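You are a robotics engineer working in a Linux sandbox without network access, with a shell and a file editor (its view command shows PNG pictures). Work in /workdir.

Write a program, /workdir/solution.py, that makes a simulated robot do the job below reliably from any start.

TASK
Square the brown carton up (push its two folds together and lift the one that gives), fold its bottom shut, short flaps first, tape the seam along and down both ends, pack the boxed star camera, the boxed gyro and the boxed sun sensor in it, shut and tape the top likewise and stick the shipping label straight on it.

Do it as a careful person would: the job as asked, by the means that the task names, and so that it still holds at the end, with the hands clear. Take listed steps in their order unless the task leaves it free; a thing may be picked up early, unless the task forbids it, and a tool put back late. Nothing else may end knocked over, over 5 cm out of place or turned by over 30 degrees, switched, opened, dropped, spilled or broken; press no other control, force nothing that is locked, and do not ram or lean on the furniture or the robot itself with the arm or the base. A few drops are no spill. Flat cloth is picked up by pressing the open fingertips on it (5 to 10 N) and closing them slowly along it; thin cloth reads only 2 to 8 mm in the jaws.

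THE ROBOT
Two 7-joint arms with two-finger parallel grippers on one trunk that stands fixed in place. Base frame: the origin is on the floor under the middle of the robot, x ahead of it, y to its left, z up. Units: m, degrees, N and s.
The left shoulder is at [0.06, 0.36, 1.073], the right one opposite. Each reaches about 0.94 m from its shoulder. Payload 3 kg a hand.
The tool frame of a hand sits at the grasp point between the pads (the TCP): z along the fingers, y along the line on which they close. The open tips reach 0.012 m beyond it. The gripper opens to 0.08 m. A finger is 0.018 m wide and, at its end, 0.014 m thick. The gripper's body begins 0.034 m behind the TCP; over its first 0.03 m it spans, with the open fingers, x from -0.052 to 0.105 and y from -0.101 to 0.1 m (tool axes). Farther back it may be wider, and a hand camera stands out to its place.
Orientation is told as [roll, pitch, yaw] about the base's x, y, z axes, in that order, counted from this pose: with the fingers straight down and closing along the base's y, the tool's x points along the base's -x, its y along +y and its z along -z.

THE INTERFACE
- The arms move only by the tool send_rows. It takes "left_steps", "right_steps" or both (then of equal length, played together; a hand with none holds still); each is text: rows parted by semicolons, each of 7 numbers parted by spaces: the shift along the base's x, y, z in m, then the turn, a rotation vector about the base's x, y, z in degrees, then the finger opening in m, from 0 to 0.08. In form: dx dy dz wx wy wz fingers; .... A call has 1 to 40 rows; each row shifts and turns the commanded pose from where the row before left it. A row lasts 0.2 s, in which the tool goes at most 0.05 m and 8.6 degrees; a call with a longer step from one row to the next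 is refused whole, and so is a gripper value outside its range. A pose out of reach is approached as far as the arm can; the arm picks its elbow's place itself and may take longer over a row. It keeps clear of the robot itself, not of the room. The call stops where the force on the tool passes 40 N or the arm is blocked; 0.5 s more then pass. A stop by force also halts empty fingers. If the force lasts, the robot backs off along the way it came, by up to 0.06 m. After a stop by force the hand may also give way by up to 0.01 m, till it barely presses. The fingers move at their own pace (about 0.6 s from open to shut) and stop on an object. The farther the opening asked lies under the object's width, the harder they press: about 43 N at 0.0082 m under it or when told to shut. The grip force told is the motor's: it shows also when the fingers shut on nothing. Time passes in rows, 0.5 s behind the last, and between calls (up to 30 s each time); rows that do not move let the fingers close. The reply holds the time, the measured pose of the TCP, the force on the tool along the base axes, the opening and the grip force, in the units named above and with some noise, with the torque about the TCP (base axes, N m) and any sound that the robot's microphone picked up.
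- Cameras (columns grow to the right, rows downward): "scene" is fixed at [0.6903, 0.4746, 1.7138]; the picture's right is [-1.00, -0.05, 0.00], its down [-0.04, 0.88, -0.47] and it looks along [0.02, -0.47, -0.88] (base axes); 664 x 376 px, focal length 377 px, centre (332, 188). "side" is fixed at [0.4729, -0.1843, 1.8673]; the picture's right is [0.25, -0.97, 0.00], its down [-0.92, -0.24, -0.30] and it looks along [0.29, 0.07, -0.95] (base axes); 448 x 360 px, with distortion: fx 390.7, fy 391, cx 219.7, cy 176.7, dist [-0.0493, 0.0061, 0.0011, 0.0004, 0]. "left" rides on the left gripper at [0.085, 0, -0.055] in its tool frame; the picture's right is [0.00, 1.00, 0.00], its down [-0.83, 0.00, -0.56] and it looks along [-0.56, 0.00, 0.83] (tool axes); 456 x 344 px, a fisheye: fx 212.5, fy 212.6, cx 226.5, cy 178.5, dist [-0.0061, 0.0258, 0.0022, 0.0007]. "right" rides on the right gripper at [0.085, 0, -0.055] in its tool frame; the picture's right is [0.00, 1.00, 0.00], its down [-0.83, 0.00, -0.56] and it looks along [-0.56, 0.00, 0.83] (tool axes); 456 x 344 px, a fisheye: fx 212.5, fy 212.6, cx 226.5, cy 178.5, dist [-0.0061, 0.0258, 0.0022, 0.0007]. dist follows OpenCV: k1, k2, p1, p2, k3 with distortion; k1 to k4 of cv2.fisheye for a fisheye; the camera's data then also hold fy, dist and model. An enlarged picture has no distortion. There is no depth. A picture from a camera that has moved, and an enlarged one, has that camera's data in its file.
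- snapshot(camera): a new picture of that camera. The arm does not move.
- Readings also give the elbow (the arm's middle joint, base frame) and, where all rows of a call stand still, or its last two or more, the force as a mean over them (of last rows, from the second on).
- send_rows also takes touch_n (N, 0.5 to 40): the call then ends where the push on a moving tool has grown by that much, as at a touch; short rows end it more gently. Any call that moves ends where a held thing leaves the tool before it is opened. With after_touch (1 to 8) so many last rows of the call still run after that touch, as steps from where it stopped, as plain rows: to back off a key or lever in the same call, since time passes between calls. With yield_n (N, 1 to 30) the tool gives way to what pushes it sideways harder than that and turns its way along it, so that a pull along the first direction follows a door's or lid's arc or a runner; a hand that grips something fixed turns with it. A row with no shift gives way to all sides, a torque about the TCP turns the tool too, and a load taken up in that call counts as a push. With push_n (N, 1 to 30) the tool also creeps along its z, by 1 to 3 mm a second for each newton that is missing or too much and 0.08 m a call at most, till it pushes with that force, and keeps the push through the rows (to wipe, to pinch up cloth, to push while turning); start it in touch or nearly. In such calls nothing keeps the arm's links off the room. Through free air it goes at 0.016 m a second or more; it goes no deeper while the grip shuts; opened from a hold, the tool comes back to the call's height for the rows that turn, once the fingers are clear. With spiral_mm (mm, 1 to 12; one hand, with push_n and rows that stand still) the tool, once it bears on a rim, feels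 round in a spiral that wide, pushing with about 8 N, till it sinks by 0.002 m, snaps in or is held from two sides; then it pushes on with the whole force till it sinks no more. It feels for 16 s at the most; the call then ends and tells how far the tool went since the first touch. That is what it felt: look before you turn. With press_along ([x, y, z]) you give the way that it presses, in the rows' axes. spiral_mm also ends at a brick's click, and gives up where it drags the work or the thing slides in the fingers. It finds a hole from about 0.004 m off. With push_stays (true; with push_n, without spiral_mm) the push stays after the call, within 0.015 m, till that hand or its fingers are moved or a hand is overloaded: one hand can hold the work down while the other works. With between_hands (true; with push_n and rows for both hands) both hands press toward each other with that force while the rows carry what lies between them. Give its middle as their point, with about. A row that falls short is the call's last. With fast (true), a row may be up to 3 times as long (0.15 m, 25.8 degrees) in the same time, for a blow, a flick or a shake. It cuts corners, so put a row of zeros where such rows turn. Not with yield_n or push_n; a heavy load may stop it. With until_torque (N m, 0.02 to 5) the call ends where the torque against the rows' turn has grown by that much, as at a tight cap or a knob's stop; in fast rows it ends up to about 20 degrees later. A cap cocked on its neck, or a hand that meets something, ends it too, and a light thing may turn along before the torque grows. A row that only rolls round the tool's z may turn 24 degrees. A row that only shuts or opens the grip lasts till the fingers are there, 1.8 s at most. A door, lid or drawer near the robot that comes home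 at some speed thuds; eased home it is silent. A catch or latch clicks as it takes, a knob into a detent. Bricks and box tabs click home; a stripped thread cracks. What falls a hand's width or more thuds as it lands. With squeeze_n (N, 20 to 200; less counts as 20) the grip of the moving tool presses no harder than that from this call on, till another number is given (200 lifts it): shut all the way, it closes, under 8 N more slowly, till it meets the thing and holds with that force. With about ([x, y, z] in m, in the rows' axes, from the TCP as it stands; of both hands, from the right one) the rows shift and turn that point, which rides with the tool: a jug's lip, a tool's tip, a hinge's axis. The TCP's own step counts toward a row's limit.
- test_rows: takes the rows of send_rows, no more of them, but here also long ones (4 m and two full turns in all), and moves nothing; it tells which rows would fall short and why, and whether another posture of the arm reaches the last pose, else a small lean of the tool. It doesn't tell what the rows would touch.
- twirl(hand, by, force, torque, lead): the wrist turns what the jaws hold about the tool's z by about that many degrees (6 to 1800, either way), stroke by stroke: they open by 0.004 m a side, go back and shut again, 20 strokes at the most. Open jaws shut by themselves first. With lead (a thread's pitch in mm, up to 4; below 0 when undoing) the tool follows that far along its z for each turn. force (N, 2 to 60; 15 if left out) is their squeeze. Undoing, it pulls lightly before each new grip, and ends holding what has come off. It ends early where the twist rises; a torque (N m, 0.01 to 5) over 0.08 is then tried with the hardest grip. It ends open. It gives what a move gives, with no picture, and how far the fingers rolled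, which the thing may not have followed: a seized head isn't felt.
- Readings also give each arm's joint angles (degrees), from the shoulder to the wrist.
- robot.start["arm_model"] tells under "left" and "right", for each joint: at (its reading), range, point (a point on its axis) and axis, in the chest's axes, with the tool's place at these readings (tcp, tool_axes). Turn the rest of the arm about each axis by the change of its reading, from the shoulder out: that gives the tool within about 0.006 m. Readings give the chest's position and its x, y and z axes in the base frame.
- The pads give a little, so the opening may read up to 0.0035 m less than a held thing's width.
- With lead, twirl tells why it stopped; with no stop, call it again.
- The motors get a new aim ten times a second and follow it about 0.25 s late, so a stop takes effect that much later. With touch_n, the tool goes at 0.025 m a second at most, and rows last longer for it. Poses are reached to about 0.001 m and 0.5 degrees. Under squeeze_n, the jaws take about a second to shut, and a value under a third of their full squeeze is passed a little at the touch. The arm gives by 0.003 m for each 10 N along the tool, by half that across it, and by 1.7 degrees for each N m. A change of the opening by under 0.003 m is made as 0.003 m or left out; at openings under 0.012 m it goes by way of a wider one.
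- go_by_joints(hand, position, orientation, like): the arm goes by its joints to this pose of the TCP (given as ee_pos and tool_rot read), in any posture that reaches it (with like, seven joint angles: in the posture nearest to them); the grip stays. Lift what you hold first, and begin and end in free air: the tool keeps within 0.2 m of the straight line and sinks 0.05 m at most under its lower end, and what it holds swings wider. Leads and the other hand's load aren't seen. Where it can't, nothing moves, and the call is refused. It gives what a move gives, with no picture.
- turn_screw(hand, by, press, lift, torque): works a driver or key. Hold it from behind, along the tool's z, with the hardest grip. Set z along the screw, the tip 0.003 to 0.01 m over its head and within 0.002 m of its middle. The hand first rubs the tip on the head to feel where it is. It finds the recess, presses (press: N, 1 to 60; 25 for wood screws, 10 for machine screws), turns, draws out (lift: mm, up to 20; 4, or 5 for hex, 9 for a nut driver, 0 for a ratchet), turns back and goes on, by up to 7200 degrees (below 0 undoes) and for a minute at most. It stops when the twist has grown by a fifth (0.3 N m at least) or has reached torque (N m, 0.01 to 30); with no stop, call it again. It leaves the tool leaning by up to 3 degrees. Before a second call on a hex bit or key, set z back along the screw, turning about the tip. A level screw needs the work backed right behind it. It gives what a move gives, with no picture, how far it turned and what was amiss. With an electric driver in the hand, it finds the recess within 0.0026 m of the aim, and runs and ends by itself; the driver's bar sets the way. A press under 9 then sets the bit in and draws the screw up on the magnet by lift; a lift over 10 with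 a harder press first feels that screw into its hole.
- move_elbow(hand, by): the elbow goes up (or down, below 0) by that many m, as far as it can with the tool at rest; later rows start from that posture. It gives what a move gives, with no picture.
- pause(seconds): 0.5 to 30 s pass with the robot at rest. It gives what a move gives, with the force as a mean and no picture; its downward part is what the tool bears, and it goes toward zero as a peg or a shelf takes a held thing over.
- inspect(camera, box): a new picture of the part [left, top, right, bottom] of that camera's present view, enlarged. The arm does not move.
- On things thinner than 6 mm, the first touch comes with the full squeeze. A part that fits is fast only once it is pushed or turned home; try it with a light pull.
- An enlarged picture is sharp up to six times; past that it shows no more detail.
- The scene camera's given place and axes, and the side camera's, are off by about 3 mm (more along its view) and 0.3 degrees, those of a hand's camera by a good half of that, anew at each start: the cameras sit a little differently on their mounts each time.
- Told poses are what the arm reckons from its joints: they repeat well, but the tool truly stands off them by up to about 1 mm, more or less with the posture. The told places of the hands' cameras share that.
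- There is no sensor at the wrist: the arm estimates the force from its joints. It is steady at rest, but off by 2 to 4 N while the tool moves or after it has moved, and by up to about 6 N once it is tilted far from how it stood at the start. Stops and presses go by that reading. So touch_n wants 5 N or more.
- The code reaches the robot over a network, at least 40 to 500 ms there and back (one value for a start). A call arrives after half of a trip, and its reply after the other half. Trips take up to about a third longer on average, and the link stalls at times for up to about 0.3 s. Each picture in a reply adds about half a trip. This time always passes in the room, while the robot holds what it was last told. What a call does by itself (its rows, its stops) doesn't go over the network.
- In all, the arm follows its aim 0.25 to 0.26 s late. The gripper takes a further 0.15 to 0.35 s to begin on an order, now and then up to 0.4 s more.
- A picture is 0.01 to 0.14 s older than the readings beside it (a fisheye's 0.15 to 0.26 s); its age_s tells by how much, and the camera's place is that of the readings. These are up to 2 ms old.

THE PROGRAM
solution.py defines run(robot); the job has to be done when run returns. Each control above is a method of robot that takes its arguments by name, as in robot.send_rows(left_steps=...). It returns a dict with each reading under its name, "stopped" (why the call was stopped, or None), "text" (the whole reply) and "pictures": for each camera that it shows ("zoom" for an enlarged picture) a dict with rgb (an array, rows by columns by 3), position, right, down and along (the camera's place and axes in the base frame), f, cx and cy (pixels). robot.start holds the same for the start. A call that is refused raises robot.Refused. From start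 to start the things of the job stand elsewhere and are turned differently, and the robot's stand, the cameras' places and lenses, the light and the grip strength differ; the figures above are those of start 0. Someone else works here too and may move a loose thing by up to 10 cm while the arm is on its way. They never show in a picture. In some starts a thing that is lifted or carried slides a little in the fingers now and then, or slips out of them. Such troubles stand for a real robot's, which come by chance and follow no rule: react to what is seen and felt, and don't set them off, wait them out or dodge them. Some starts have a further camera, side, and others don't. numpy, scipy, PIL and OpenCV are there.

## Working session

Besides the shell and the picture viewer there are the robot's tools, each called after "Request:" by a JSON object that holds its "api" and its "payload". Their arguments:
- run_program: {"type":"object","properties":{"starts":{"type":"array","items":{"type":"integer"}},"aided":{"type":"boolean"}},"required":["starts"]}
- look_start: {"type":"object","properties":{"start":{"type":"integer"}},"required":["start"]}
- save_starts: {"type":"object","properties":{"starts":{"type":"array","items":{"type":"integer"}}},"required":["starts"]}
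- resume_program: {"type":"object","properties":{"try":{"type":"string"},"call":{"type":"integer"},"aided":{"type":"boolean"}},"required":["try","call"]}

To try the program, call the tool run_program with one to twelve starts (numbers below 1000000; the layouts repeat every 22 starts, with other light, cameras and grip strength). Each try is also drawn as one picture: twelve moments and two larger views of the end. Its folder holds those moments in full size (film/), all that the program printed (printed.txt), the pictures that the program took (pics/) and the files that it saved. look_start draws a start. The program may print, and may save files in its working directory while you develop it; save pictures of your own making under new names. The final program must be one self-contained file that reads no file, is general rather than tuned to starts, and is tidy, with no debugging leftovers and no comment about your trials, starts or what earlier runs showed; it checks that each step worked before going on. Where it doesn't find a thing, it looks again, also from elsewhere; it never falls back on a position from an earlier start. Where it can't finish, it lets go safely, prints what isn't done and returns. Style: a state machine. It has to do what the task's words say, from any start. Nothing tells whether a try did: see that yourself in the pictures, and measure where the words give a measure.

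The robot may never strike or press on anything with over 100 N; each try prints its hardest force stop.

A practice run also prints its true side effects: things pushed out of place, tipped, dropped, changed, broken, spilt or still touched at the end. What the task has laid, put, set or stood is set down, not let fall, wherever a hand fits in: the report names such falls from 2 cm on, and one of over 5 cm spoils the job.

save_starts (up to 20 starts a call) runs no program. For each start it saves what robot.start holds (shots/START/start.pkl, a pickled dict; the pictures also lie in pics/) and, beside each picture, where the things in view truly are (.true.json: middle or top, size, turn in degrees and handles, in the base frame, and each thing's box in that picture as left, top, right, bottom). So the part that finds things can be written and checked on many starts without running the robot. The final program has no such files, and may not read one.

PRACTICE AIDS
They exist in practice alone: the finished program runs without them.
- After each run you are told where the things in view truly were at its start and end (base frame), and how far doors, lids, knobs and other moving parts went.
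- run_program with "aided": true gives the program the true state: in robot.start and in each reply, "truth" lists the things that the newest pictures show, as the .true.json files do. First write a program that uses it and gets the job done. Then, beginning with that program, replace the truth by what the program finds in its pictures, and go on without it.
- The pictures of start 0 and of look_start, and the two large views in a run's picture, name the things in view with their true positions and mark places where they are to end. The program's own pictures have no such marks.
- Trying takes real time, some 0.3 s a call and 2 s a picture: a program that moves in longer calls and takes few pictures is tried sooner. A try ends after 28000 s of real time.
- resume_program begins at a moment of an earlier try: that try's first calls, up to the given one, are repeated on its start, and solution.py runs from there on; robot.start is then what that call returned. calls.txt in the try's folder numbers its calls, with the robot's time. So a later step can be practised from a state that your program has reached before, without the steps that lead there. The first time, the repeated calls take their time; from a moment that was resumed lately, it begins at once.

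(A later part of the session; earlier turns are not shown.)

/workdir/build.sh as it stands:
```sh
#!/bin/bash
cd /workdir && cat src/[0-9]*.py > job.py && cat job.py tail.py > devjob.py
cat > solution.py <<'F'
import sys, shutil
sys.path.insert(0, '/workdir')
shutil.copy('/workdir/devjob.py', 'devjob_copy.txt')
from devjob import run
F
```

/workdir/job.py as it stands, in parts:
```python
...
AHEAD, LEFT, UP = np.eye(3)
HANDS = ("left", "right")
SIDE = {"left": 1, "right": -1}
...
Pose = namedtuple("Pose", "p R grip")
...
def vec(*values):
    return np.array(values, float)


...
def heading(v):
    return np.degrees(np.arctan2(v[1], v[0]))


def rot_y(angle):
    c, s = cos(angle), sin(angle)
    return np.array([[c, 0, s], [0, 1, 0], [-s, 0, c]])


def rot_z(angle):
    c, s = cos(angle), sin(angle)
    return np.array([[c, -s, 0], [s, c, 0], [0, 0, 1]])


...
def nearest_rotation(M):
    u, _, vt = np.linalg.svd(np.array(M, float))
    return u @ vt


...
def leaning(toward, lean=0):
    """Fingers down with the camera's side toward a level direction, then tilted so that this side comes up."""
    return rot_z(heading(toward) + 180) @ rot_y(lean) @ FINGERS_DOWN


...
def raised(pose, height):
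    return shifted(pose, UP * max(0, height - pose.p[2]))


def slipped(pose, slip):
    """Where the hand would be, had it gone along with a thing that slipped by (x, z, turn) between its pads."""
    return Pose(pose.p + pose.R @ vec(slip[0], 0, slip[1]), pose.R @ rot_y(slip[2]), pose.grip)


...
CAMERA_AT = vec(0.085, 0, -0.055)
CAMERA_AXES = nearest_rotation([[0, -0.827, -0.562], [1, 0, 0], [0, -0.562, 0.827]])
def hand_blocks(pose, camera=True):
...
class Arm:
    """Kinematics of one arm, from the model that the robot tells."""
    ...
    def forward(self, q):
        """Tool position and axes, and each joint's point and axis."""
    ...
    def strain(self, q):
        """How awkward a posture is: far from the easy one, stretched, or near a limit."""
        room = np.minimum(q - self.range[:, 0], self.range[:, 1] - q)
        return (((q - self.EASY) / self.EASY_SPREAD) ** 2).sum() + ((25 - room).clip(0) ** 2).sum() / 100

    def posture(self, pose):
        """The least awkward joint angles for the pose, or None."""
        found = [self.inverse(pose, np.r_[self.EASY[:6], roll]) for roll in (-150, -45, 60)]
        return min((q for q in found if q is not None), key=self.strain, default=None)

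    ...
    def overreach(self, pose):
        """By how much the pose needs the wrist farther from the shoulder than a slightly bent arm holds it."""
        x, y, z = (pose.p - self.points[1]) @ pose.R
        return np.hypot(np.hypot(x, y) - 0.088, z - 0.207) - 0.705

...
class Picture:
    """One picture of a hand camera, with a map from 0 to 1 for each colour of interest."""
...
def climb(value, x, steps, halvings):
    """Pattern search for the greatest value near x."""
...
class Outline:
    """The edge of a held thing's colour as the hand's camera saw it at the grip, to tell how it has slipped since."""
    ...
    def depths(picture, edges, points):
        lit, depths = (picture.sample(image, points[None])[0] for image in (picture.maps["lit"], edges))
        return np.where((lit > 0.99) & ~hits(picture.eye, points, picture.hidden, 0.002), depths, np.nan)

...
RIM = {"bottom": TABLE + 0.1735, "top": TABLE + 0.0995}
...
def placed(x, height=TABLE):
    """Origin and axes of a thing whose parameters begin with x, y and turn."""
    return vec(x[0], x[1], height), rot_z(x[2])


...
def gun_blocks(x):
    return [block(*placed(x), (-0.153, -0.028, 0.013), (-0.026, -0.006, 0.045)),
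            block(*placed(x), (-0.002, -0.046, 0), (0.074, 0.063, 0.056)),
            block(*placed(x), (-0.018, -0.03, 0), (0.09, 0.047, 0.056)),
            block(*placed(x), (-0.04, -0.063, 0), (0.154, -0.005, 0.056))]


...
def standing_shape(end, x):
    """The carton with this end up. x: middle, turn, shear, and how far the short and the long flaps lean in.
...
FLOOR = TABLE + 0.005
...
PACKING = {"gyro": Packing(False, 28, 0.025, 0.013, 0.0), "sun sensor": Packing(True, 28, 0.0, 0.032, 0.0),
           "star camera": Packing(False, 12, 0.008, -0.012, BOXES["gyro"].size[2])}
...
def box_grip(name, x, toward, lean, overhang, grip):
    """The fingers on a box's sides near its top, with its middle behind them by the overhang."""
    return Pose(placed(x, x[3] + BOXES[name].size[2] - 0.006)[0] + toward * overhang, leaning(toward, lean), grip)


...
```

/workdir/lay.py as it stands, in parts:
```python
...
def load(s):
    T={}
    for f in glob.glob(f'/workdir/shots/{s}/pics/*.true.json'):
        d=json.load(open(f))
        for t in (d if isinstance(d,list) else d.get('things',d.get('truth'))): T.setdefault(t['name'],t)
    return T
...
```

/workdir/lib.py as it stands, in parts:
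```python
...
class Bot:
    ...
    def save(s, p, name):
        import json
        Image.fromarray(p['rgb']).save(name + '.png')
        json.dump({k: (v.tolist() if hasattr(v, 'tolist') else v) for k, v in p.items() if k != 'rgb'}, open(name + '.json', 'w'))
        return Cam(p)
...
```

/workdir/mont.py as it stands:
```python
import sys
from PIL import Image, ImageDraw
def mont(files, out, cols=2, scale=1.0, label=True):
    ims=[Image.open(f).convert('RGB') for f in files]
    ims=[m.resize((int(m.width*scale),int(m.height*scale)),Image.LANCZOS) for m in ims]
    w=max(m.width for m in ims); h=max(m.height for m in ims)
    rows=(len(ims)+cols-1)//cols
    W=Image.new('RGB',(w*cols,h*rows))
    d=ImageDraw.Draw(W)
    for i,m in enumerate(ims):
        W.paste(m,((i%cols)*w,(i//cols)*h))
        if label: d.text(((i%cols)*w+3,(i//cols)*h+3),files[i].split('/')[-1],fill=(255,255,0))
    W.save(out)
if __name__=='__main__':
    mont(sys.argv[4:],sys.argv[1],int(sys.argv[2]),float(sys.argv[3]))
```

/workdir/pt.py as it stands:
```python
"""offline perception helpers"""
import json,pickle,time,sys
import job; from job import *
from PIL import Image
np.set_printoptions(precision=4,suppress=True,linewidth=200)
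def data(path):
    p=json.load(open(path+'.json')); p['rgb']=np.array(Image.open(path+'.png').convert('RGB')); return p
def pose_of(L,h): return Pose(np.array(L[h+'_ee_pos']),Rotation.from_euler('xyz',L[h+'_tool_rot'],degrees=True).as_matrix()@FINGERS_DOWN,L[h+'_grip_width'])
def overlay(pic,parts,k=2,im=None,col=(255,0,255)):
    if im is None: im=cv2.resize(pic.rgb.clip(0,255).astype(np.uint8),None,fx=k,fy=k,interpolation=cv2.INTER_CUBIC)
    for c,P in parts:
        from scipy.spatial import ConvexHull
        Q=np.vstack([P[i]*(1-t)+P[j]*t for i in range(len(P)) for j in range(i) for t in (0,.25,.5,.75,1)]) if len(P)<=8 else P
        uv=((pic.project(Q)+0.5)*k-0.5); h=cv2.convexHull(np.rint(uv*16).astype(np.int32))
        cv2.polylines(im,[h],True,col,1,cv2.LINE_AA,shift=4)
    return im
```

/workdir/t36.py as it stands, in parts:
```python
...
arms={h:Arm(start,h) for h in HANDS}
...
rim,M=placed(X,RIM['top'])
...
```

```bash
cd /workdir && cat >> t36.py <<'EOF'
print('-----'); print(arms['right'].range.T, arms['left'].axes.round(2).tolist(), arms['right'].axes.round(2).tolist())
def both(arm,q):
    p,R,pts,ax=arm.forward(q); out=[]
    right=np.sign(ax[5]@np.cross(pts[4]-pts[3],UP))*ax[5]
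    for a,L in ((right,0.11),(-right,0.11),(-right,0.05)):
        o=[]
        for F in flaps:
            d=F-pts[5]; t=d@a; r=np.linalg.norm(d-np.outer(t,a),axis=1)
            o.append(np.hypot((r-0.05).clip(0),np.maximum(t-L,-t).clip(0)).min())
        out.append((np.array(o)*1000).round().astype(int))
    return out
for name in PACKING:
  way=PACKING[name]
  for h in HANDS:
   for side in (1,-1):
    x = vec(*(rim + side*M[:, 0] * (way.across - way.overhang))[:2], 0, FLOOR + way.floor)
    pose=box_grip(name, x, side*M[:, 0], way.lean, way.overhang, 0.0)
    a=arms[h]; q=a.posture(pose); print(name,h,side,q.round(),round(a.strain(q),1),*both(a,q))
EOF
python3 t36.py | sed -n '/-----/,$p'; python3 mont.py v/a.png 2 1.0 runs/048_start0/film/06_423s.png runs/048_start0/film/07_579s.png runs/048_start0/film/00_0s.png runs/048_start0/film/08_716s.png
```

```text
-----
[[-164.  -99. -164.    6. -164.  -33. -209.]
 [ 164.   99.  164.  174.  164.  179.  119.]] [[0.0, 0.0, -1.0], [0.05, 1.0, 0.0], [0.06, -0.0, -1.0], [0.08, 1.0, 0.0], [-0.82, 0.06, 0.57], [0.08, 1.0, -0.0], [-0.0, 0.0, 1.0]] [[0.0, 0.0, 1.0], [-0.32, 0.95, 0.0], [-0.15, -0.05, 0.99], [-0.4, 0.92, -0.01], [0.72, 0.31, -0.62], [-0.39, 0.92, 0.0], [-0.0, 0.0, -1.0]]
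gyro left 1 [ 31.  57.   4.  73. -29.  68. -43.] 1.1 [  1 147 122  17] [57 97 96 89] [ 57 120 107  89]
gyro left -1 [21. 48.  7. 95. 40. 32. 80.] 1.2 [ 17 155  66  99] [  0 156   0 148] [  0 156  17 148]
gyro right 1 [27. 51.  4. 90. 42. 31. 86.] 1.4 [  1 156 154   0] [ 11 156 102  60] [ 11 156 130  60]
gyro right -1 [ 35.  66.   3.  57. -25.  78. -41.] 1.6 [60 94 89 96] [  2 147  20 121] [ 24 147  57 121]
sun sensor left 1 [ 29.  56.   4.  76. -30.  66. -43.] 1.0 [  0 145 102  24] [52 91 79 99] [ 52 117  87  99]
sun sensor left -1 [22. 50.  7. 92. 40. 32. 81.] 1.3 [  8 153  76  81] [  0 154   0 129] [  0 154  27 129]
sun sensor right 1 [30. 54.  3. 86. 42. 31. 88.] 1.6 [  0 153 134   0] [  2 154  84  69] [  2 154 111  69]
sun sensor right -1 [ 33.  63.   3.  63. -26.  74. -41.] 1.4 [ 55  87 100  79] [  0 144  29 101] [ 18 144  67 101]
star camera left 1 [ 25.  49.   8.  82. -20.  57. -49.] 0.7 [ 57 171 129  75] [ 84 126 102 139] [ 84 148 111 139]
star camera left -1 [ 36.  43. -11.  96.  29.  40.  94.] 1.2 [ 61 177  96 110] [ 56 171  52 179] [ 56 171  60 179]
star camera right 1 [ 45.  47. -18.  90.  35.  43. 100.] 2.0 [ 57 167 184  52] [ 59 176 114  88] [ 59 176 150  88]
star camera right -1 [ 30.  55.   8.  70. -18.  64. -44.] 1.0 [ 87 119 141 102] [ 60 169  82 126] [ 68 169 112 126]
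```

View /workdir/v/a.png

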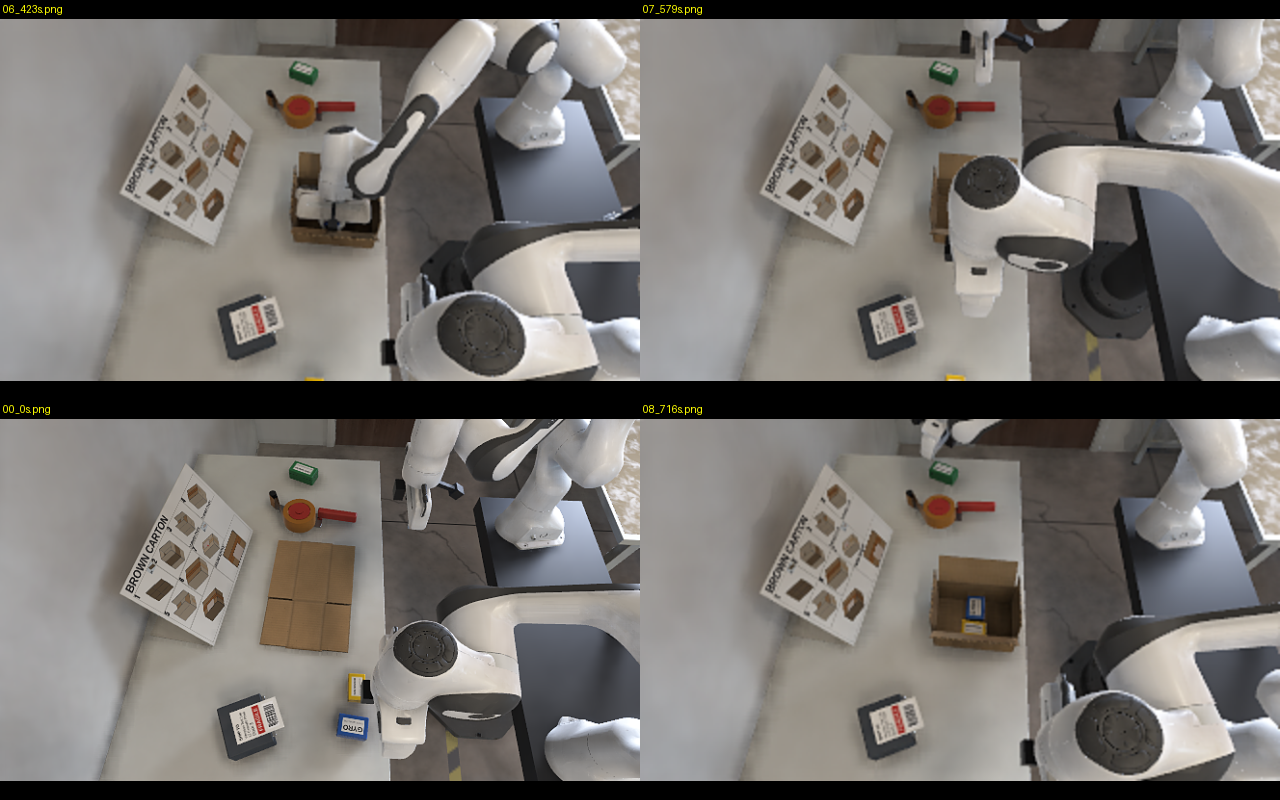

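```bash
cd /workdir && cat > t37.py <<'EOF'
from job import *
import pickle,sys
np.set_printoptions(precision=3,suppress=True,linewidth=200)
start=pickle.load(open('shots/0/start.pkl','rb'))
arms={h:Arm(start,h) for h in HANDS}
def sheet(P): 
    return np.array([P[0]*(1-a)*(1-b)+P[1]*a*(1-b)+P[2]*(1-a)*b+P[3]*a*b for a in np.linspace(0,1,40) for b in np.linspace(0,1,10)])
for cx,cy in ((0.64,0.02),(0.62,0.02),(0.62,-0.06),(0.62,0.0)):
  X=vec(cx,cy,0,0,0,0,-34,-34); rim,M=placed(X,RIM['top'])
  flaps=[sheet(p[1]) for p in standing_shape('top',X)[1:]]
  print(cx,cy)
  def cl(h,q):
    p,R,pts,ax=arms[h].forward(q); a=SIDE[h]*np.sign(ax[5]@np.cross(pts[4]-pts[3],UP))*ax[5]; o=[]
    for F in flaps:
        d=F-pts[5]; t=d@a; r=np.linalg.norm(d-np.outer(t,a),axis=1)
        o.append(np.hypot((r-0.05).clip(0),np.maximum(t-0.11,-0.05-t).clip(0)).min())
    return (np.array(o)*1000).round().astype(int)
  for name in [*PACKING,'push']:
    for h in HANDS:
      if name=='push': pose=Pose(vec(cx-0.015,cy,FLOOR+0.036),leaning(-AHEAD,35),0.02)
      else:
        way=PACKING[name]
        x = vec(*(rim -M[:, 0] * (way.across - way.overhang))[:2], 0, FLOOR + way.floor)
        pose=box_grip(name, x, -M[:, 0], way.lean, way.overhang, 0.0)
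      a=arms[h]; q=a.posture(pose); up=raised(pose,0.975)
      print('  ',name,h,round(a.overreach(pose),3),round(a.overreach(up),3),None if q is None else (q.round(),round(a.strain(q),1),cl(h,q)))
EOF
python3 t37.py; python3 - <<'EOF'
import pickle,os
import numpy as np
for k in sorted(map(int,os.listdir('/workdir/shots')))[:60:3]:
    s=pickle.load(open(f'/workdir/shots/{k}/start.pkl','rb')); print(k,s['chest position'],np.round(s['chest axes'][0],3),end=' | ')
EOF
grep -h "pack_y\|work_y" mock.py | head; cat mall.sh
```

```text
0.64 0.02
   gyro left -0.034 -0.028 (array([20., 59., 11., 69.,  4., 77., 26.]), np.float64(1.0), array([41, 71, 74, 97]))
   gyro right -0.016 -0.01 (array([24., 64., 11., 60.,  4., 81., 29.]), np.float64(1.3), array([75, 38, 71, 97]))
   sun sensor left -0.05 -0.045 (array([20., 56., 11., 76.,  4., 73., 27.]), np.float64(0.9), array([35, 65, 83, 80]))
   sun sensor right -0.031 -0.026 (array([23., 61., 12., 68.,  4., 76., 29.]), np.float64(1.1), array([69, 31, 80, 80]))
   star camera left -0.07 -0.06 (array([20., 48., 10., 83., -2., 60., 30.]), np.float64(0.6), array([ 75, 101, 127, 103]))
   star camera right -0.051 -0.041 (array([24., 52., 11., 76., -2., 63., 32.]), np.float64(0.8), array([104,  73, 124, 102]))
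   push left -0.012 -0.007 (array([21., 65., 10., 58.,  6., 89., 26.]), np.float64(1.4), array([ 40,  71,  55, 117]))
   push right 0.006 0.01 (array([24., 72., 10., 45.,  7., 94., 29.]), np.float64(2.0), array([ 76,  36,  52, 117]))
0.62 0.02
   gyro left -0.052 -0.046 (array([20., 55., 11., 77.,  4., 74., 27.]), np.float64(0.8), array([40, 71, 73, 97]))
   gyro right -0.033 -0.027 (array([23., 59., 12., 69.,  4., 77., 29.]), np.float64(1.1), array([76, 37, 70, 97]))
   sun sensor left -0.068 -0.062 (array([20., 53., 12., 82.,  4., 70., 27.]), np.float64(0.7), array([34, 65, 82, 80]))
   sun sensor right -0.048 -0.043 (array([23., 57., 12., 75.,  4., 73., 30.]), np.float64(0.9), array([70, 31, 79, 80]))
   star camera left -0.088 -0.077 (array([20., 45., 11., 89., -2., 57., 30.]), np.float64(0.5), array([ 75, 102, 126, 103]))
   star camera right -0.068 -0.057 (array([23., 49., 11., 82., -3., 60., 33.]), np.float64(0.7), array([105,  73, 123, 102]))
   push left -0.03 -0.025 (array([20., 60., 11., 67.,  6., 84., 26.]), np.float64(1.1), array([ 40,  72,  55, 117]))
   push right -0.012 -0.007 (array([23., 65., 11., 58.,  7., 88., 29.]), np.float64(1.5), array([ 76,  36,  51, 117]))
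0.62 -0.06
   gyro left -0.012 -0.007 (array([27., 65., 12., 58.,  5., 81., 32.]), np.float64(1.5), array([34, 80, 67, 97]))
   gyro right -0.07 -0.062 (array([17., 52., 11., 83.,  3., 71., 24.]), np.float64(0.7), array([67, 44, 76, 98]))
   sun sensor left -0.027 -0.023 (array([26., 62., 12., 66.,  5., 76., 33.]), np.float64(1.2), array([28, 74, 77, 79]))
   sun sensor right -0.086 -0.079 (array([17., 50., 11., 88.,  4., 68., 24.]), np.float64(0.6), array([61, 38, 86, 80]))
   star camera left -0.046 -0.036 (array([27., 53., 11., 74., -3., 63., 36.]), np.float64(0.9), array([ 72, 108, 121, 102]))
   star camera right -0.106 -0.095 (array([17., 42., 11., 94., -2., 55., 27.]), np.float64(0.4), array([ 98,  76, 129, 103]))
   push left 0.008 0.012 (array([27., 74., 11., 42.,  8., 94., 32.]), np.float64(2.2), array([ 32,  81,  48, 116]))
   push right -0.047 -0.041 (array([17., 56., 11., 75.,  6., 82., 23.]), np.float64(0.9), array([ 67,  43,  57, 118]))
0.62 0.0
   gyro left -0.043 -0.036 (array([21., 57., 12., 73.,  4., 75., 28.]), np.float64(1.0), array([39, 74, 72, 97]))
   gyro right -0.043 -0.036 (array([21., 57., 12., 73.,  4., 75., 28.]), np.float64(1.0), array([74, 39, 72, 97]))
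   sun sensor left -0.058 -0.053 (array([21., 55., 12., 79.,  4., 71., 28.]), np.float64(0.8), array([33, 68, 81, 80]))
   sun sensor right -0.058 -0.053 (array([21., 55., 12., 79.,  4., 71., 28.]), np.float64(0.8), array([68, 33, 81, 80]))
   star camera left -0.078 -0.067 (array([22., 47., 11., 86., -3., 59., 32.]), np.float64(0.6), array([ 74, 104, 125, 102]))
   star camera right -0.078 -0.067 (array([22., 47., 11., 86., -3., 59., 32.]), np.float64(0.6), array([104,  74, 124, 102]))
   push left -0.021 -0.016 (array([22., 63., 11., 63.,  6., 86., 27.]), np.float64(1.3), array([ 38,  74,  53, 117]))
   push right -0.021 -0.016 (array([22., 63., 11., 63.,  6., 86., 27.]), np.float64(1.3), array([ 74,  38,  53, 117]))
0 [-0.0001, 0.0, 1.0732] [1. 0. 0.] | 3 [-0.0, -0.0, 1.073] [1. 0. 0.] | 6 [-0.0002, -0.0002, 1.073] [1. 0. 0.] | 9 [-0.0002, 0.0001, 1.073] [1. 0. 0.] | 12 [-0.0, -0.0001, 1.073] [1. 0. 0.] | 15 [0.0001, -0.0001, 1.073] [1. 0. 0.] | 18 [-0.0001, 0.0001, 1.0731] [1. 0. 0.] | 21 [-0.0, 0.0001, 1.0731] [1. 0. 0.] | 24 [0.0, 0.0001, 1.073] [1. 0. 0.] | 27 [0.0, -0.0001, 1.0731] [1. 0. 0.] | 30 [0.0001, -0.0001, 1.0729] [1. 0. 0.] | 33 [-0.0001, -0.0, 1.0729] [1. 0. 0.] | 36 [-0.0001, 0.0, 1.0729] [1. 0. 0.] | 39 [0.0, -0.0001, 1.0731] [1. 0. 0.] | 42 [-0.0001, -0.0001, 1.0731] [1. 0. 0.] | 2002 [0.0001, 0.0001, 1.073] [1. 0. 0.] | 5005 [-0.0001, -0.0, 1.073] [1. 0. 0.] | 8008 [0.0001, -0.0002, 1.0729] [1. 0. 0.] | 200011 [0.0, -0.0, 1.0729] [1. 0. 0.] | 500014 [0.0, 0.0001, 1.0728] [1. 0. 0.] |     print(n,'last',st,'y',round(j.work_y,2),round(j.tape_y,2),round(j.pack_y,2),'t',round(r.t),'cpu',round(time.time()-t0),' '.join(j.log),{k:round(v*1000) for k,v in r.minroom.items() if v<0.008})
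./build.sh; (python3 mock.py 0 1 2 3 4 5 6 7 8 9 10 > m1.txt 2>&1 &  python3 mock.py 11 12 13 14 15 16 17 18 19 20 21 > m2.txt 2>&1; wait); cat m1.txt m2.txt | cut -c1-330
```

```bash
cd /workdir && grep -h -B2 "slip tape gun" runs/048_start*/log.txt | grep -v "^--" | sed 's/q\[[^]]*\]//g; s/  */ /g' | cut -c1-170 | grep -v "snap" | head -60
```

```text
 [39 56s] travel:1174 send | R [ 0.7328 -0.3973 0.8099] F[-1 0 -5] g0.0219 
 slip tape gun [0. 0. 0.] truth: red tape gun [0.767, -0.38, 0.809] y0.0 t0
 truth: brown carton [0.623, -0.1, 0.866] y-17.0 t90 lb=94.6 bb=52.1 fb=52.1 lw=87.4 rb=89.8 lt=0.0 bt=0.3 ft=0.8 roller [-0.1486 -0.1012 0.0993]
 slip tape gun [ 0.001 -0.004 -4. ] truth: red tape gun [0.806, -0.235, 1.12] y161.0 t90
 [111 211s] travel:1174 send | R [ 0.7333 -0.3941 0.8081] F[ 1 0 -3] g0.0219 
 slip tape gun [0. 0. 0.] truth: red tape gun [0.768, -0.376, 0.808] y1.0 t0
 truth: brown carton [0.623, -0.1, 0.866] y-17.0 t90 lb=94.6 bb=52.1 fb=52.1 lw=87.4 rb=89.8 lt=0.0 bt=0.3 ft=0.8 roller [-0.1507 -0.1 0.0993]
 slip tape gun [0. 0. 0.] truth: red tape gun [0.799, -0.241, 1.12] y159.0 t90
 [156 309s] travel:1174 send | R [ 0.7357 -0.391 0.8102] F[ 1 1 -2] g0.0219 
 slip tape gun [-0.0049 0.0025 0. ] truth: red tape gun [0.769, -0.373, 0.81] y1.0 t0
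 truth: brown carton [0.626, -0.104, 0.792] y162.0 t90 rt=93.3 bt=51.7 ft=52.1 lt=90.8 bb=90.0 fb=90.0 lw=87.5 roller [-0.1516 -0.1008 0.1022]
 slip tape gun [0. 0. 0.] truth: red tape gun [0.805, -0.24, 1.049] y161.0 t90
 [476 914s] travel:1174 send | R [ 0.7234 -0.3633 0.8088] F[-1 -1 -4] g0.0219 
 slip tape gun [0. 0. 0.] truth: red tape gun [0.759, -0.35, 0.807] y-7.0 t1
 [25 35s] travel:1174 send | R [ 0.7627 -0.3371 0.8093] F[-2 0 -5] g0.0218 
 slip tape gun [0. 0. 0.] truth: red tape gun [0.8, -0.32, 0.809] y0.0 t0
 truth: brown carton [0.616, -0.097, 0.866] y-19.0 t90 lb=90.2 fb=51.6 bb=51.8 lw=87.4 rb=92.7 lt=0.0 bt=0.6 ft=0.6 roller [-0.1497 -0.0997 0.0991]
 slip tape gun [ 0.0056 -0.0055 -5.125 ] truth: red tape gun [0.795, -0.236, 1.119] y160.0 t90
 [96 184s] travel:1174 send | R [ 0.7653 -0.3331 0.8097] F[-1 -1 -3] g0.0218 
 slip tape gun [0. 0. 0.] truth: red tape gun [0.801, -0.316, 0.809] y0.0 t0
 truth: brown carton [0.616, -0.097, 0.866] y-19.0 t90 lb=90.2 fb=51.6 bb=51.8 lw=87.4 rb=92.7 lt=0.0 ft=0.6 bt=0.6 roller [-0.1513 -0.0991 0.0989]
 slip tape gun [0.0041 0.0006 0.75 ] truth: red tape gun [0.795, -0.234, 1.117] y161.0 t90
 [123 229s] travel:1174 send | R [ 0.764 -0.3305 0.8091] F[ 0 0 -4] g0.0218 
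 slip tape gun [0. 0. 0.] truth: red tape gun [0.802, -0.313, 0.808] y1.0 t1
 truth: brown carton [0.616, -0.097, 0.866] y-19.0 t90 lb=90.2 fb=51.6 bb=51.8 lw=87.4 rb=92.7 lt=0.0 bt=0.6 ft=0.6 roller [-0.1505 -0.0994 0.0988]
 slip tape gun [ 0.0063 -0.0006 -1. ] truth: red tape gun [0.795, -0.235, 1.118] y160.0 t90
 [150 273s] travel:1174 send | R [ 0.7672 -0.3271 0.8093] F[ 0 -1 -3] g0.0218 
 slip tape gun [0. 0. 0.] truth: red tape gun [0.803, -0.309, 0.808] y1.0 t1
 truth: brown carton [0.616, -0.097, 0.866] y-19.0 t90 lb=90.2 fb=51.6 bb=51.8 lw=87.4 rb=92.7 lt=0.0 bt=0.6 ft=0.6 roller [-0.1496 -0.1019 0.0991]
 slip tape gun [0. 0. 0.] truth: red tape gun [0.794, -0.237, 1.12] y157.0 t91
 [215 397s] travel:1174 send | R [ 0.7642 -0.3071 0.8085] F[-2 -2 -2] g0.0218 
 slip tape gun [0. 0. 0.] truth: red tape gun [0.801, -0.294, 0.807] y-7.0 t1
 truth: brown carton [0.623, -0.104, 0.792] y161.0 t90 rt=93.0 bt=51.6 ft=52.1 lt=91.0 bb=90.0 fb=90.0 lw=87.5 roller [-0.1493 -0.1017 0.1004]
 slip tape gun [ 0.004 0. -2.75 ] truth: red tape gun [0.793, -0.246, 1.045] y158.0 t90
 [546 967s] travel:1174 send | R [ 0.7622 -0.3063 0.8098] F[-3 0 -4] g0.0218 
 slip tape gun [0. 0. 0.] truth: red tape gun [0.8, -0.292, 0.809] y-5.0 t0
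 truth: brown carton [0.623, -0.104, 0.792] y161.0 t90 rt=93.0 bt=51.6 ft=52.1 lt=91.0 bb=90.0 fb=90.0 lw=87.5 roller [-0.1479 -0.1014 0.1003]
 slip tape gun [-0.0005 -0.004 0. ] truth: red tape gun [0.796, -0.243, 1.046] y160.0 t90
 [573 1013s] travel:1174 send | R [ 0.7625 -0.3023 0.8085] F[-2 1 -3] g0.0218 
 slip tape gun [0. 0. 0.] truth: red tape gun [0.8, -0.287, 0.808] y-4.0 t1
 truth: brown carton [0.623, -0.104, 0.792] y161.0 t90 rt=93.0 bt=51.6 ft=52.1 lt=91.0 bb=90.0 fb=90.0 lw=87.5 roller [-0.1509 -0.1012 0.0984]
 slip tape gun [0.005 0. 1.625] truth: red tape gun [0.793, -0.242, 1.043] y160.0 t90
 [600 1058s] travel:1174 send | R [ 0.7639 -0.2989 0.8077] F[-2 -1 -2] g0.0218 
 slip tape gun [0. 0. 0.] truth: red tape gun [0.802, -0.284, 0.806] y-4.0 t1
 truth: brown carton [0.623, -0.104, 0.792] y161.0 t90 rt=93.0 bt=51.6 ft=52.1 lt=91.0 bb=90.0 fb=90.0 lw=87.5 roller [-0.1495 -0.1011 0.0997]
 slip tape gun [0. 0. 0.] truth: red tape gun [0.796, -0.244, 1.046] y159.0 t91
 [646 1152s] travel:1174 send | R [ 0.729 -0.2819 0.8097] F[-2 -1 -2] g0.0218 
 slip tape gun [-0.0036 0.003 1. ] truth: red tape gun [0.762, -0.26, 0.807] y8.0 t1
```

```bash
cd /workdir && cat t20.py | head -40; grep -n "snap right" runs/048_start2/log.txt | grep "take:\|slip:" | head -24 | cut -c1-60 | tr '\n' ';'; ls runs/048_start2/pics | head -8
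```

```text
from pt import *
def hand_of(d,grip):
    A=nearest_rotation(np.column_stack([d['right'],d['down'],d['along']])); R=A@CAMERA_AXES.T
    return Pose(np.array(d['position'])-R@CAMERA_AT,R,grip)
def pic(path,grip,white=None):
    d=data(path); p=hand_of(d,grip); return Picture(d,hand_blocks(p,camera=False),white),p
class Outline:
    def __init__(self, picture, pose, colour, blocks):
        points = skin([Block(b.centre, b.R, b.half + 0.003) for b in blocks], 0.002)
        self.colour = colour
        depth = self.depths(picture, points)
        on_edge = np.abs(depth) < 0.8
        self.points, self.depth = (points[on_edge] - pose.p) @ pose.R, depth[on_edge]
    def edges(self,picture):
        inside = (picture.maps[self.colour] > 0.5).astype(np.uint8)
        edges = cv2.distanceTransform(inside, cv2.DIST_L2, 5) - cv2.distanceTransform(1 - inside, cv2.DIST_L2, 5)
        return edges
    def depths(self, picture, points, edges=None):
        edges=self.edges(picture) if edges is None else edges
        seen = (picture.sample(picture.maps["lit"], points[None])[0] > 0.99) & ~hits(picture.eye, points, picture.hidden, 0.002)
        return np.where(seen, picture.sample(edges, points[None])[0], np.nan)
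    def slip(self, picture, pose):
        edges=self.edges(picture)
        def value(slip):
            held = slipped(pose, slip)
            error = self.depths(picture, held.p + self.points @ held.R.T,edges) - self.depth
            return -np.nan_to_num(np.log1p(error ** 2), nan=1.5).mean()
        return max((climb(value, (0,0,t), (0.004, 0.004, 4), 6) for t in (0,-12,12)),key=lambda f:f[0])
def test(run,name,hand,a,bs,x,grip):
    p0=Picture(data(f'runs/{run}/pics/00{2+(hand=="right")}_{hand}'),[])
    P,pose=pic(f'runs/{run}/pics/{a:03d}_{hand}',grip,p0.white)
    blocks=MODELS[name].blocks(vec(*x))[:1]; t=time.time()
    o=Outline(P,pose,'red' if name=='tape gun' else BOXES[name].colour,blocks)
    ims=[]
    for b in bs:
        Q,q=pic(f'runs/{run}/pics/{b:03d}_{hand}',grip,p0.white); v,s=o.slip(Q,q); print(run,name,a,b,len(o.points),round(v,2),s,round(time.time()-t,2))
        im=Q.rgb.clip(0,255).astype(np.uint8).copy(); h=slipped(q,s)
        for u in Q.project(h.p+o.points@h.R.T): cv2.circle(im,tuple(np.rint(u).astype(int)),1,(255,0,255),-1)
        ims.append(im)
    return ims
23: [10 14s] take:1252 snap right;27: [13 17s] slip:1257 snap right;47: [23 32s] take:1252 snap right;51: [26 35s] slip:1257 snap right;163: [87 162s] take:1252 snap right;169: [91 171s] slip:1257 snap right;178: [97 184s] slip:1257 snap right;210: [114 208s] take:1252 snap right;216: [118 216s] slip:1257 snap right;225: [124 229s] slip:1257 snap right;257: [141 253s] take:1252 snap right;263: [145 261s] slip:1257 snap right;272: [151 273s] slip:1257 snap right;304: [168 298s] take:1252 snap right;337: [187 326s] take:1252 snap right;343: [191 334s] slip:1257 snap right;399: [216 397s] slip:1257 snap right;880: [482 833s] take:1252 snap right;884: [485 840s] slip:1257 snap right;975: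 [536 945s] take:1252 snap right;983: [541 955s] slip:1257 snap right;992: [547 967s] slip:1257 snap right;1021: [564 991s] take:1252 snap right;1027: [568 1000s] slip:1257 snap right;000_left.json
000_left.png
000_right.json
000_right.png
000_scene.json
000_scene.png
000_side.json
000_side.png
```

```bash
cd /workdir && ls runs/048_start2/pics | grep right.png | tr '\n' ' ' | cut -c1-600; echo; grep -n "snap" runs/048_start2/log.txt | awk '{print NR, $0}' | grep "take:\|slip:" | head -16 | cut -c1-60
```

```text
000_right.png 003_right.png 007_right.png 012_right.png 016_right.png 023_right.png 028_right.png 032_right.png 041_right.png 057_right.png 070_right.png 081_right.png 093_right.png 103_right.png 106_right.png 110_right.png 115_right.png 122_right.png 131_right.png 135_right.png 137_right.png 141_right.png 146_right.png 153_right.png 161_right.png 165_right.png 167_right.png 171_right.png 176_right.png 183_right.png 192_right.png 195_right.png 197_right.png 202_right.png 212_right.png 216_right.png 218_right.png 222_right.png 227_right.png 255_right.png 263_right.png 266_right.png 277_right.pn

4 23: [10 14s] take:1252 snap right
5 27: [13 17s] slip:1257 snap right
7 47: [23 32s] take:1252 snap right
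8 51: [26 35s] slip:1257 snap right
22 163: [87 162s] take:1252 snap right
23 169: [91 171s] slip:1257 snap right
24 178: [97 184s] slip:1257 snap right
30 210: [114 208s] take:1252 snap right
31 216: [118 216s] slip:1257 snap right
32 225: [124 229s] slip:1257 snap right
38 257: [141 253s] take:1252 snap right
39 263: [145 261s] slip:1257 snap right
40 272: [151 273s] slip:1257 snap right
46 304: [168 298s] take:1252 snap right
52 337: [187 326s] take:1252 snap right
53 343: [191 334s] slip:1257 snap right
```

```bash
cd /workdir && cat > t21.py <<'EOF'
from pt import *
import glob
def hand_of(d,grip):
    A=nearest_rotation(np.column_stack([d['right'],d['down'],d['along']])); R=A@CAMERA_AXES.T
    return Pose(np.array(d['position'])-R@CAMERA_AT,R,grip)
def gunpics(run):
    out=[]
    for f in sorted(glob.glob(f'runs/{run}/pics/*_right.json')):
        h=hand_of(json.load(open(f)),0.022)
        if abs(h.p[2]-0.769)<0.003 and h.R[2,2]<-0.99: out.append(('grip',f[:-5],h))
        elif abs(h.R[2,2])<0.1: out.append(('ready',f[:-5],h))
        elif abs(h.p[2]-0.809)<0.003 and h.R[2,2]<-0.99: out.append(('down',f[:-5],h))
    return out
if __name__=='__main__':
  for run in ('048_start2','048_start0'):
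    print(run,[(k,f[-9:-6]) for k,f,h in gunpics(run)])
EOF
python3 t21.py
```

```text
048_start2 [('grip', '028'), ('down', '032'), ('grip', '110'), ('ready', '115'), ('down', '122'), ('grip', '141'), ('ready', '146'), ('down', '153'), ('grip', '171'), ('ready', '176'), ('down', '183'), ('grip', '202'), ('grip', '222'), ('ready', '227'), ('down', '255'), ('grip', '591'), ('ready', '596'), ('down', '602'), ('grip', '620'), ('ready', '624'), ('down', '630'), ('grip', '648'), ('ready', '652'), ('down', '658'), ('grip', '675'), ('ready', '680'), ('down', '706')]
048_start0 [('grip', '046'), ('down', '050'), ('grip', '128'), ('ready', '134'), ('down', '141'), ('grip', '160'), ('ready', '166'), ('down', '193'), ('grip', '504'), ('ready', '508'), ('down', '533')]
```

```bash
cd /workdir && cat > t22.py <<'EOF'
from t21 import *
rows=[]
for run,ks in (('048_start2',('110','115','146','596')),('048_start0',('128','134','166','508'))):
    p0=Picture(data(f'runs/{run}/pics/003_right'),[]); ims=[]
    for k in ks:
        d=data(f'runs/{run}/pics/{k}_right'); P=Picture(d,[],p0.white)
        im=np.array(d['rgb']).copy()
        cs=cv2.findContours((P.maps['red']>0.5).astype(np.uint8),cv2.RETR_LIST,cv2.CHAIN_APPROX_NONE)[0]
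        cv2.drawContours(im,cs,-1,(0,255,255),1); ims.append(im[:,48:408])
    rows.append(np.hstack(ims))
Image.fromarray(np.vstack(rows)).save('v/a.png')
EOF
python3 t22.py
```

```text
(no output)
```

View /workdir/v/a.png

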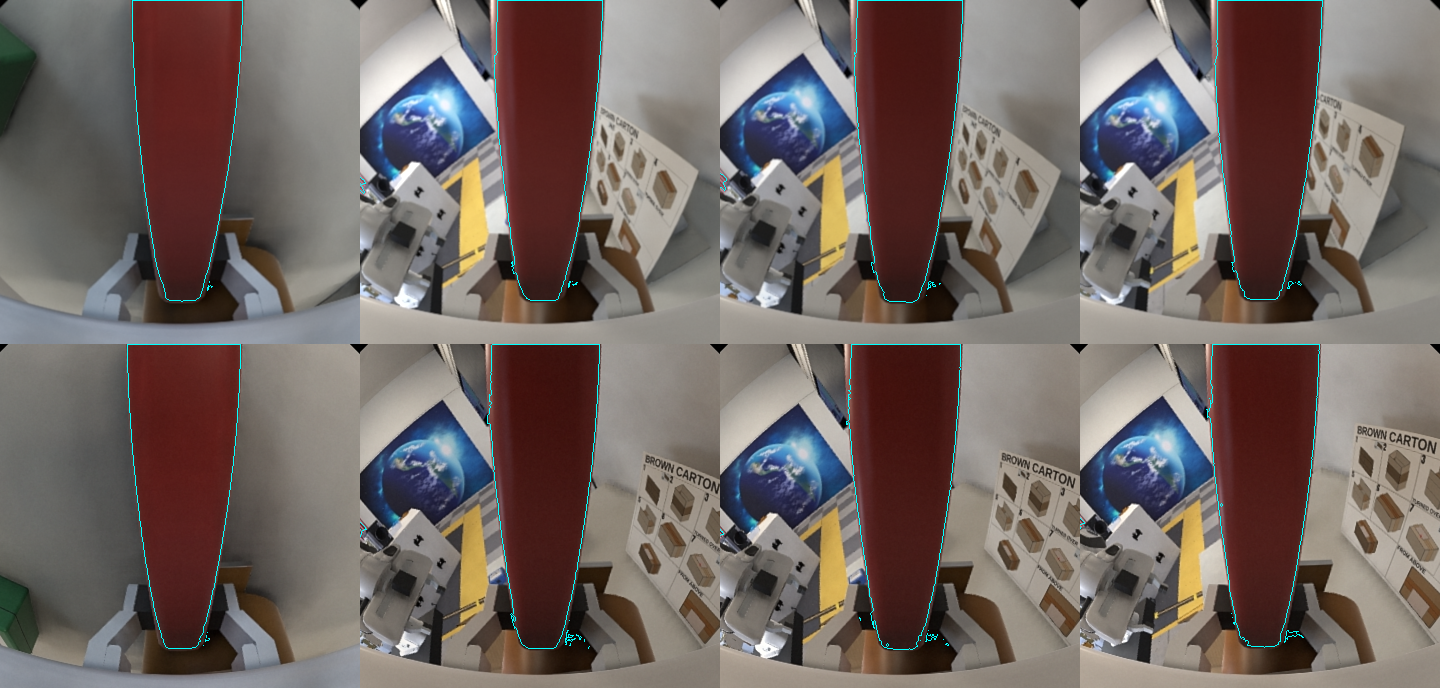

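```bash
cd /workdir && cat > t23.py <<'EOF'
from t21 import *
import sys
class O2(Outline):
    STEPS = vec(0.004, 0.004, 4, 1, 0.0005)
    def slip(self, picture, pose):
        edges = self.edges(picture)
        def value(slip):
            held = slipped(pose, slip)
            errors = self.depths(picture, edges, held.p + (self.points+(0,slip[4],0)) @ (held.R@rot_z(slip[3])).T) - self.gripped
            return -np.nan_to_num(np.log1p(errors ** 2), nan=1.5).mean() - 0.03 * np.abs(slip / self.STEPS)[:3].sum()
        best, slip = max((climb(value, (0, 0, turn,0,0), self.STEPS, 6) for turn in (0, -12, 12)), key=lambda found: found[0])
        return slip,round(best,2)
for run in ('048_start2','048_start0'):
    p0=Picture(data(f'runs/{run}/pics/003_right'),[])
    for k,f,h in gunpics(run):
        P=Picture(data(f),hand_blocks(h,camera=False),p0.white)
        if k=='grip':
            M=leaning(AHEAD).T; turn=heading(-h.R[:,0]); 
            o=h.p-rot_z(turn)@GUN_GRIP; x=vec(o[0],o[1],turn)
            A=Outline(P,h,'red',gun_blocks(x)[0]); B=O2(P,h,'red',gun_blocks(x)[0])
        else:
            print(run,k,f[-9:-6],A.slip(P,h),*B.slip(P,h),len(B.points))
            if f[-9:-6] in('115','134'):
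              keep=B.points.copy()
              for s in ((0.006,0,0),(-0.006,0,0),(0,0.005,0),(0,-0.005,0),(0,0,5),(0,0,-5),(0.004,0.004,-8)):
                B.points=(keep-vec(s[0],0,s[1]))@rot_y(s[2]); print('     sim',s,*B.slip(P,h))
              B.points=keep
EOF
python3 t23.py
```

```text
048_start2 down 032 [ 0.0003  0.     -0.125 ] [ 0.0004  0.     -0.125   0.     -0.    ] -0.24 136
048_start2 ready 115 [-0.0003  0.0001 -0.25  ] [ 0.0008 -0.0003 -0.5     0.0625 -0.    ] -0.64 115
     sim (0.006, 0, 0) [ 0.0068 -0.0001 -0.5     0.125  -0.0001] -0.67
     sim (-0.006, 0, 0) [-0.0052  0.0003  0.      0.      0.    ] -0.75
     sim (0, 0.005, 0) [-0.0035  0.0056  0.      0.      0.    ] -0.75
     sim (0, -0.005, 0) [-0.0035 -0.0044  0.      0.      0.    ] -0.74
     sim (0, 0, 5) [-0.0092  0.0035  7.      0.3438 -0.0005] -0.85
     sim (0, 0, -5) [-0.0023 -0.003  -7.625  -0.0312  0.0002] -0.95
     sim (0.004, 0.004, -8) [-0.0091  0.0065 -6.5     0.125  -0.0002] -0.9
048_start2 down 122 [-0.0005  0.0001  0.5   ] [ 0.0021 -0.0003  0.      0.      0.0002] -0.34 115
048_start2 ready 146 [-0.0004  0.0006  0.    ] [-0.0003  0.0005  0.      0.     -0.0001] -0.54 130
048_start2 down 153 [0.0001 0.0003 0.5   ] [ 0.001   0.      0.125  -0.0312  0.0001] -0.27 130
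048_start2 ready 176 [ 0.0008  0.     -0.5   ] [-0.0003  0.0004 -0.125   0.25   -0.0004] -0.62 108
048_start2 down 183 [-0.0001  0.0004  0.375 ] [-0.0001  0.0004  0.375   0.      0.    ] -0.22 108
048_start2 ready 227 [0.0014 0.     0.375 ] [ 0.0018 -0.0001  0.375   0.     -0.0001] -0.65 136
048_start2 down 255 [-0.0001  0.0005  0.625 ] [-0.0001  0.0005  0.75    0.0312 -0.    ] -0.29 136
048_start2 ready 596 [ 0.0009 -0.0001 -0.75  ] [ 0.0013  0.     -0.5     0.125  -0.0002] -0.7 110
048_start2 down 602 [-0.0001  0.      0.125 ] [-0.0001  0.      0.125   0.      0.    ] -0.2 110
048_start2 ready 624 [-0.0006  0.0009 -0.25  ] [ 0.0008  0.0004  0.25    0.0312 -0.0003] -0.66 105
048_start2 down 630 [0.0001 0.0005 1.375 ] [ 0.0027 -0.0005  0.375  -0.125  -0.0001] -0.38 105
048_start2 ready 652 [-0.0006  0.0006  0.    ] [-0.0004  0.0005  0.      0.     -0.0001] -0.56 131
048_start2 down 658 [-0.0001  0.0001  0.25  ] [0.   0.   0.25 0.   0.  ] -0.27 131
048_start2 ready 680 [ 0.0006  0.     -0.5   ] [ 0.002   0.0001  0.      0.0625 -0.0003] -0.72 112
048_start2 down 706 [-0.0001  0.001   1.5   ] [-0.0003  0.      0.5    -0.1562  0.0001] -0.42 112
048_start0 down 050 [ 0.0001  0.     -0.25  ] [ 0.      0.     -0.25   -0.125   0.0001] -0.16 85
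048_start0 ready 134 [ 0.0001  0.     -0.75  ] [-0.0005  0.0003 -0.375   0.0312 -0.0002] -0.58 99
     sim (0.006, 0, 0) [-0.0037  0.0035  2.5     0.375  -0.0006] -0.78
     sim (-0.006, 0, 0) [-0.0065  0.0001 -0.375   0.0938 -0.0002] -0.64
     sim (0, 0.005, 0) [-0.009   0.0056  0.      0.     -0.0002] -0.79
     sim (0, -0.005, 0) [-0.0019 -0.0043  0.125   0.     -0.0002] -0.57
     sim (0, 0, 5) [-0.0099  0.0037  7.5     0.125  -0.0004] -0.89
     sim (0, 0, -5) [-0.0001  0.     -5.5    -0.1562  0.    ] -0.65
     sim (0.004, 0.004, -8) [  0.0035   0.002  -10.625    0.      -0.0001] -0.97
048_start0 down 141 [ 0.0003 -0.0001 -0.125 ] [ 0.0003 -0.0001 -0.125   0.      0.    ] -0.18 99
048_start0 ready 166 [-0.0001  0.0001 -0.75  ] [ 0.      0.0001 -0.75    0.     -0.0001] -0.6 78
048_start0 down 193 [ 0.001   0.0001 -0.75  ] [ 0.0006  0.0003 -0.375   0.2812 -0.0002] -0.32 78
048_start0 ready 508 [-0.002   0.0013  0.    ] [ 0.0014  0.     -0.375   0.0312 -0.0003] -0.6 91
048_start0 down 533 [-0.0001  0.      0.125 ] [ 0.     -0.0001  0.      0.     -0.    ] -0.31 91
```

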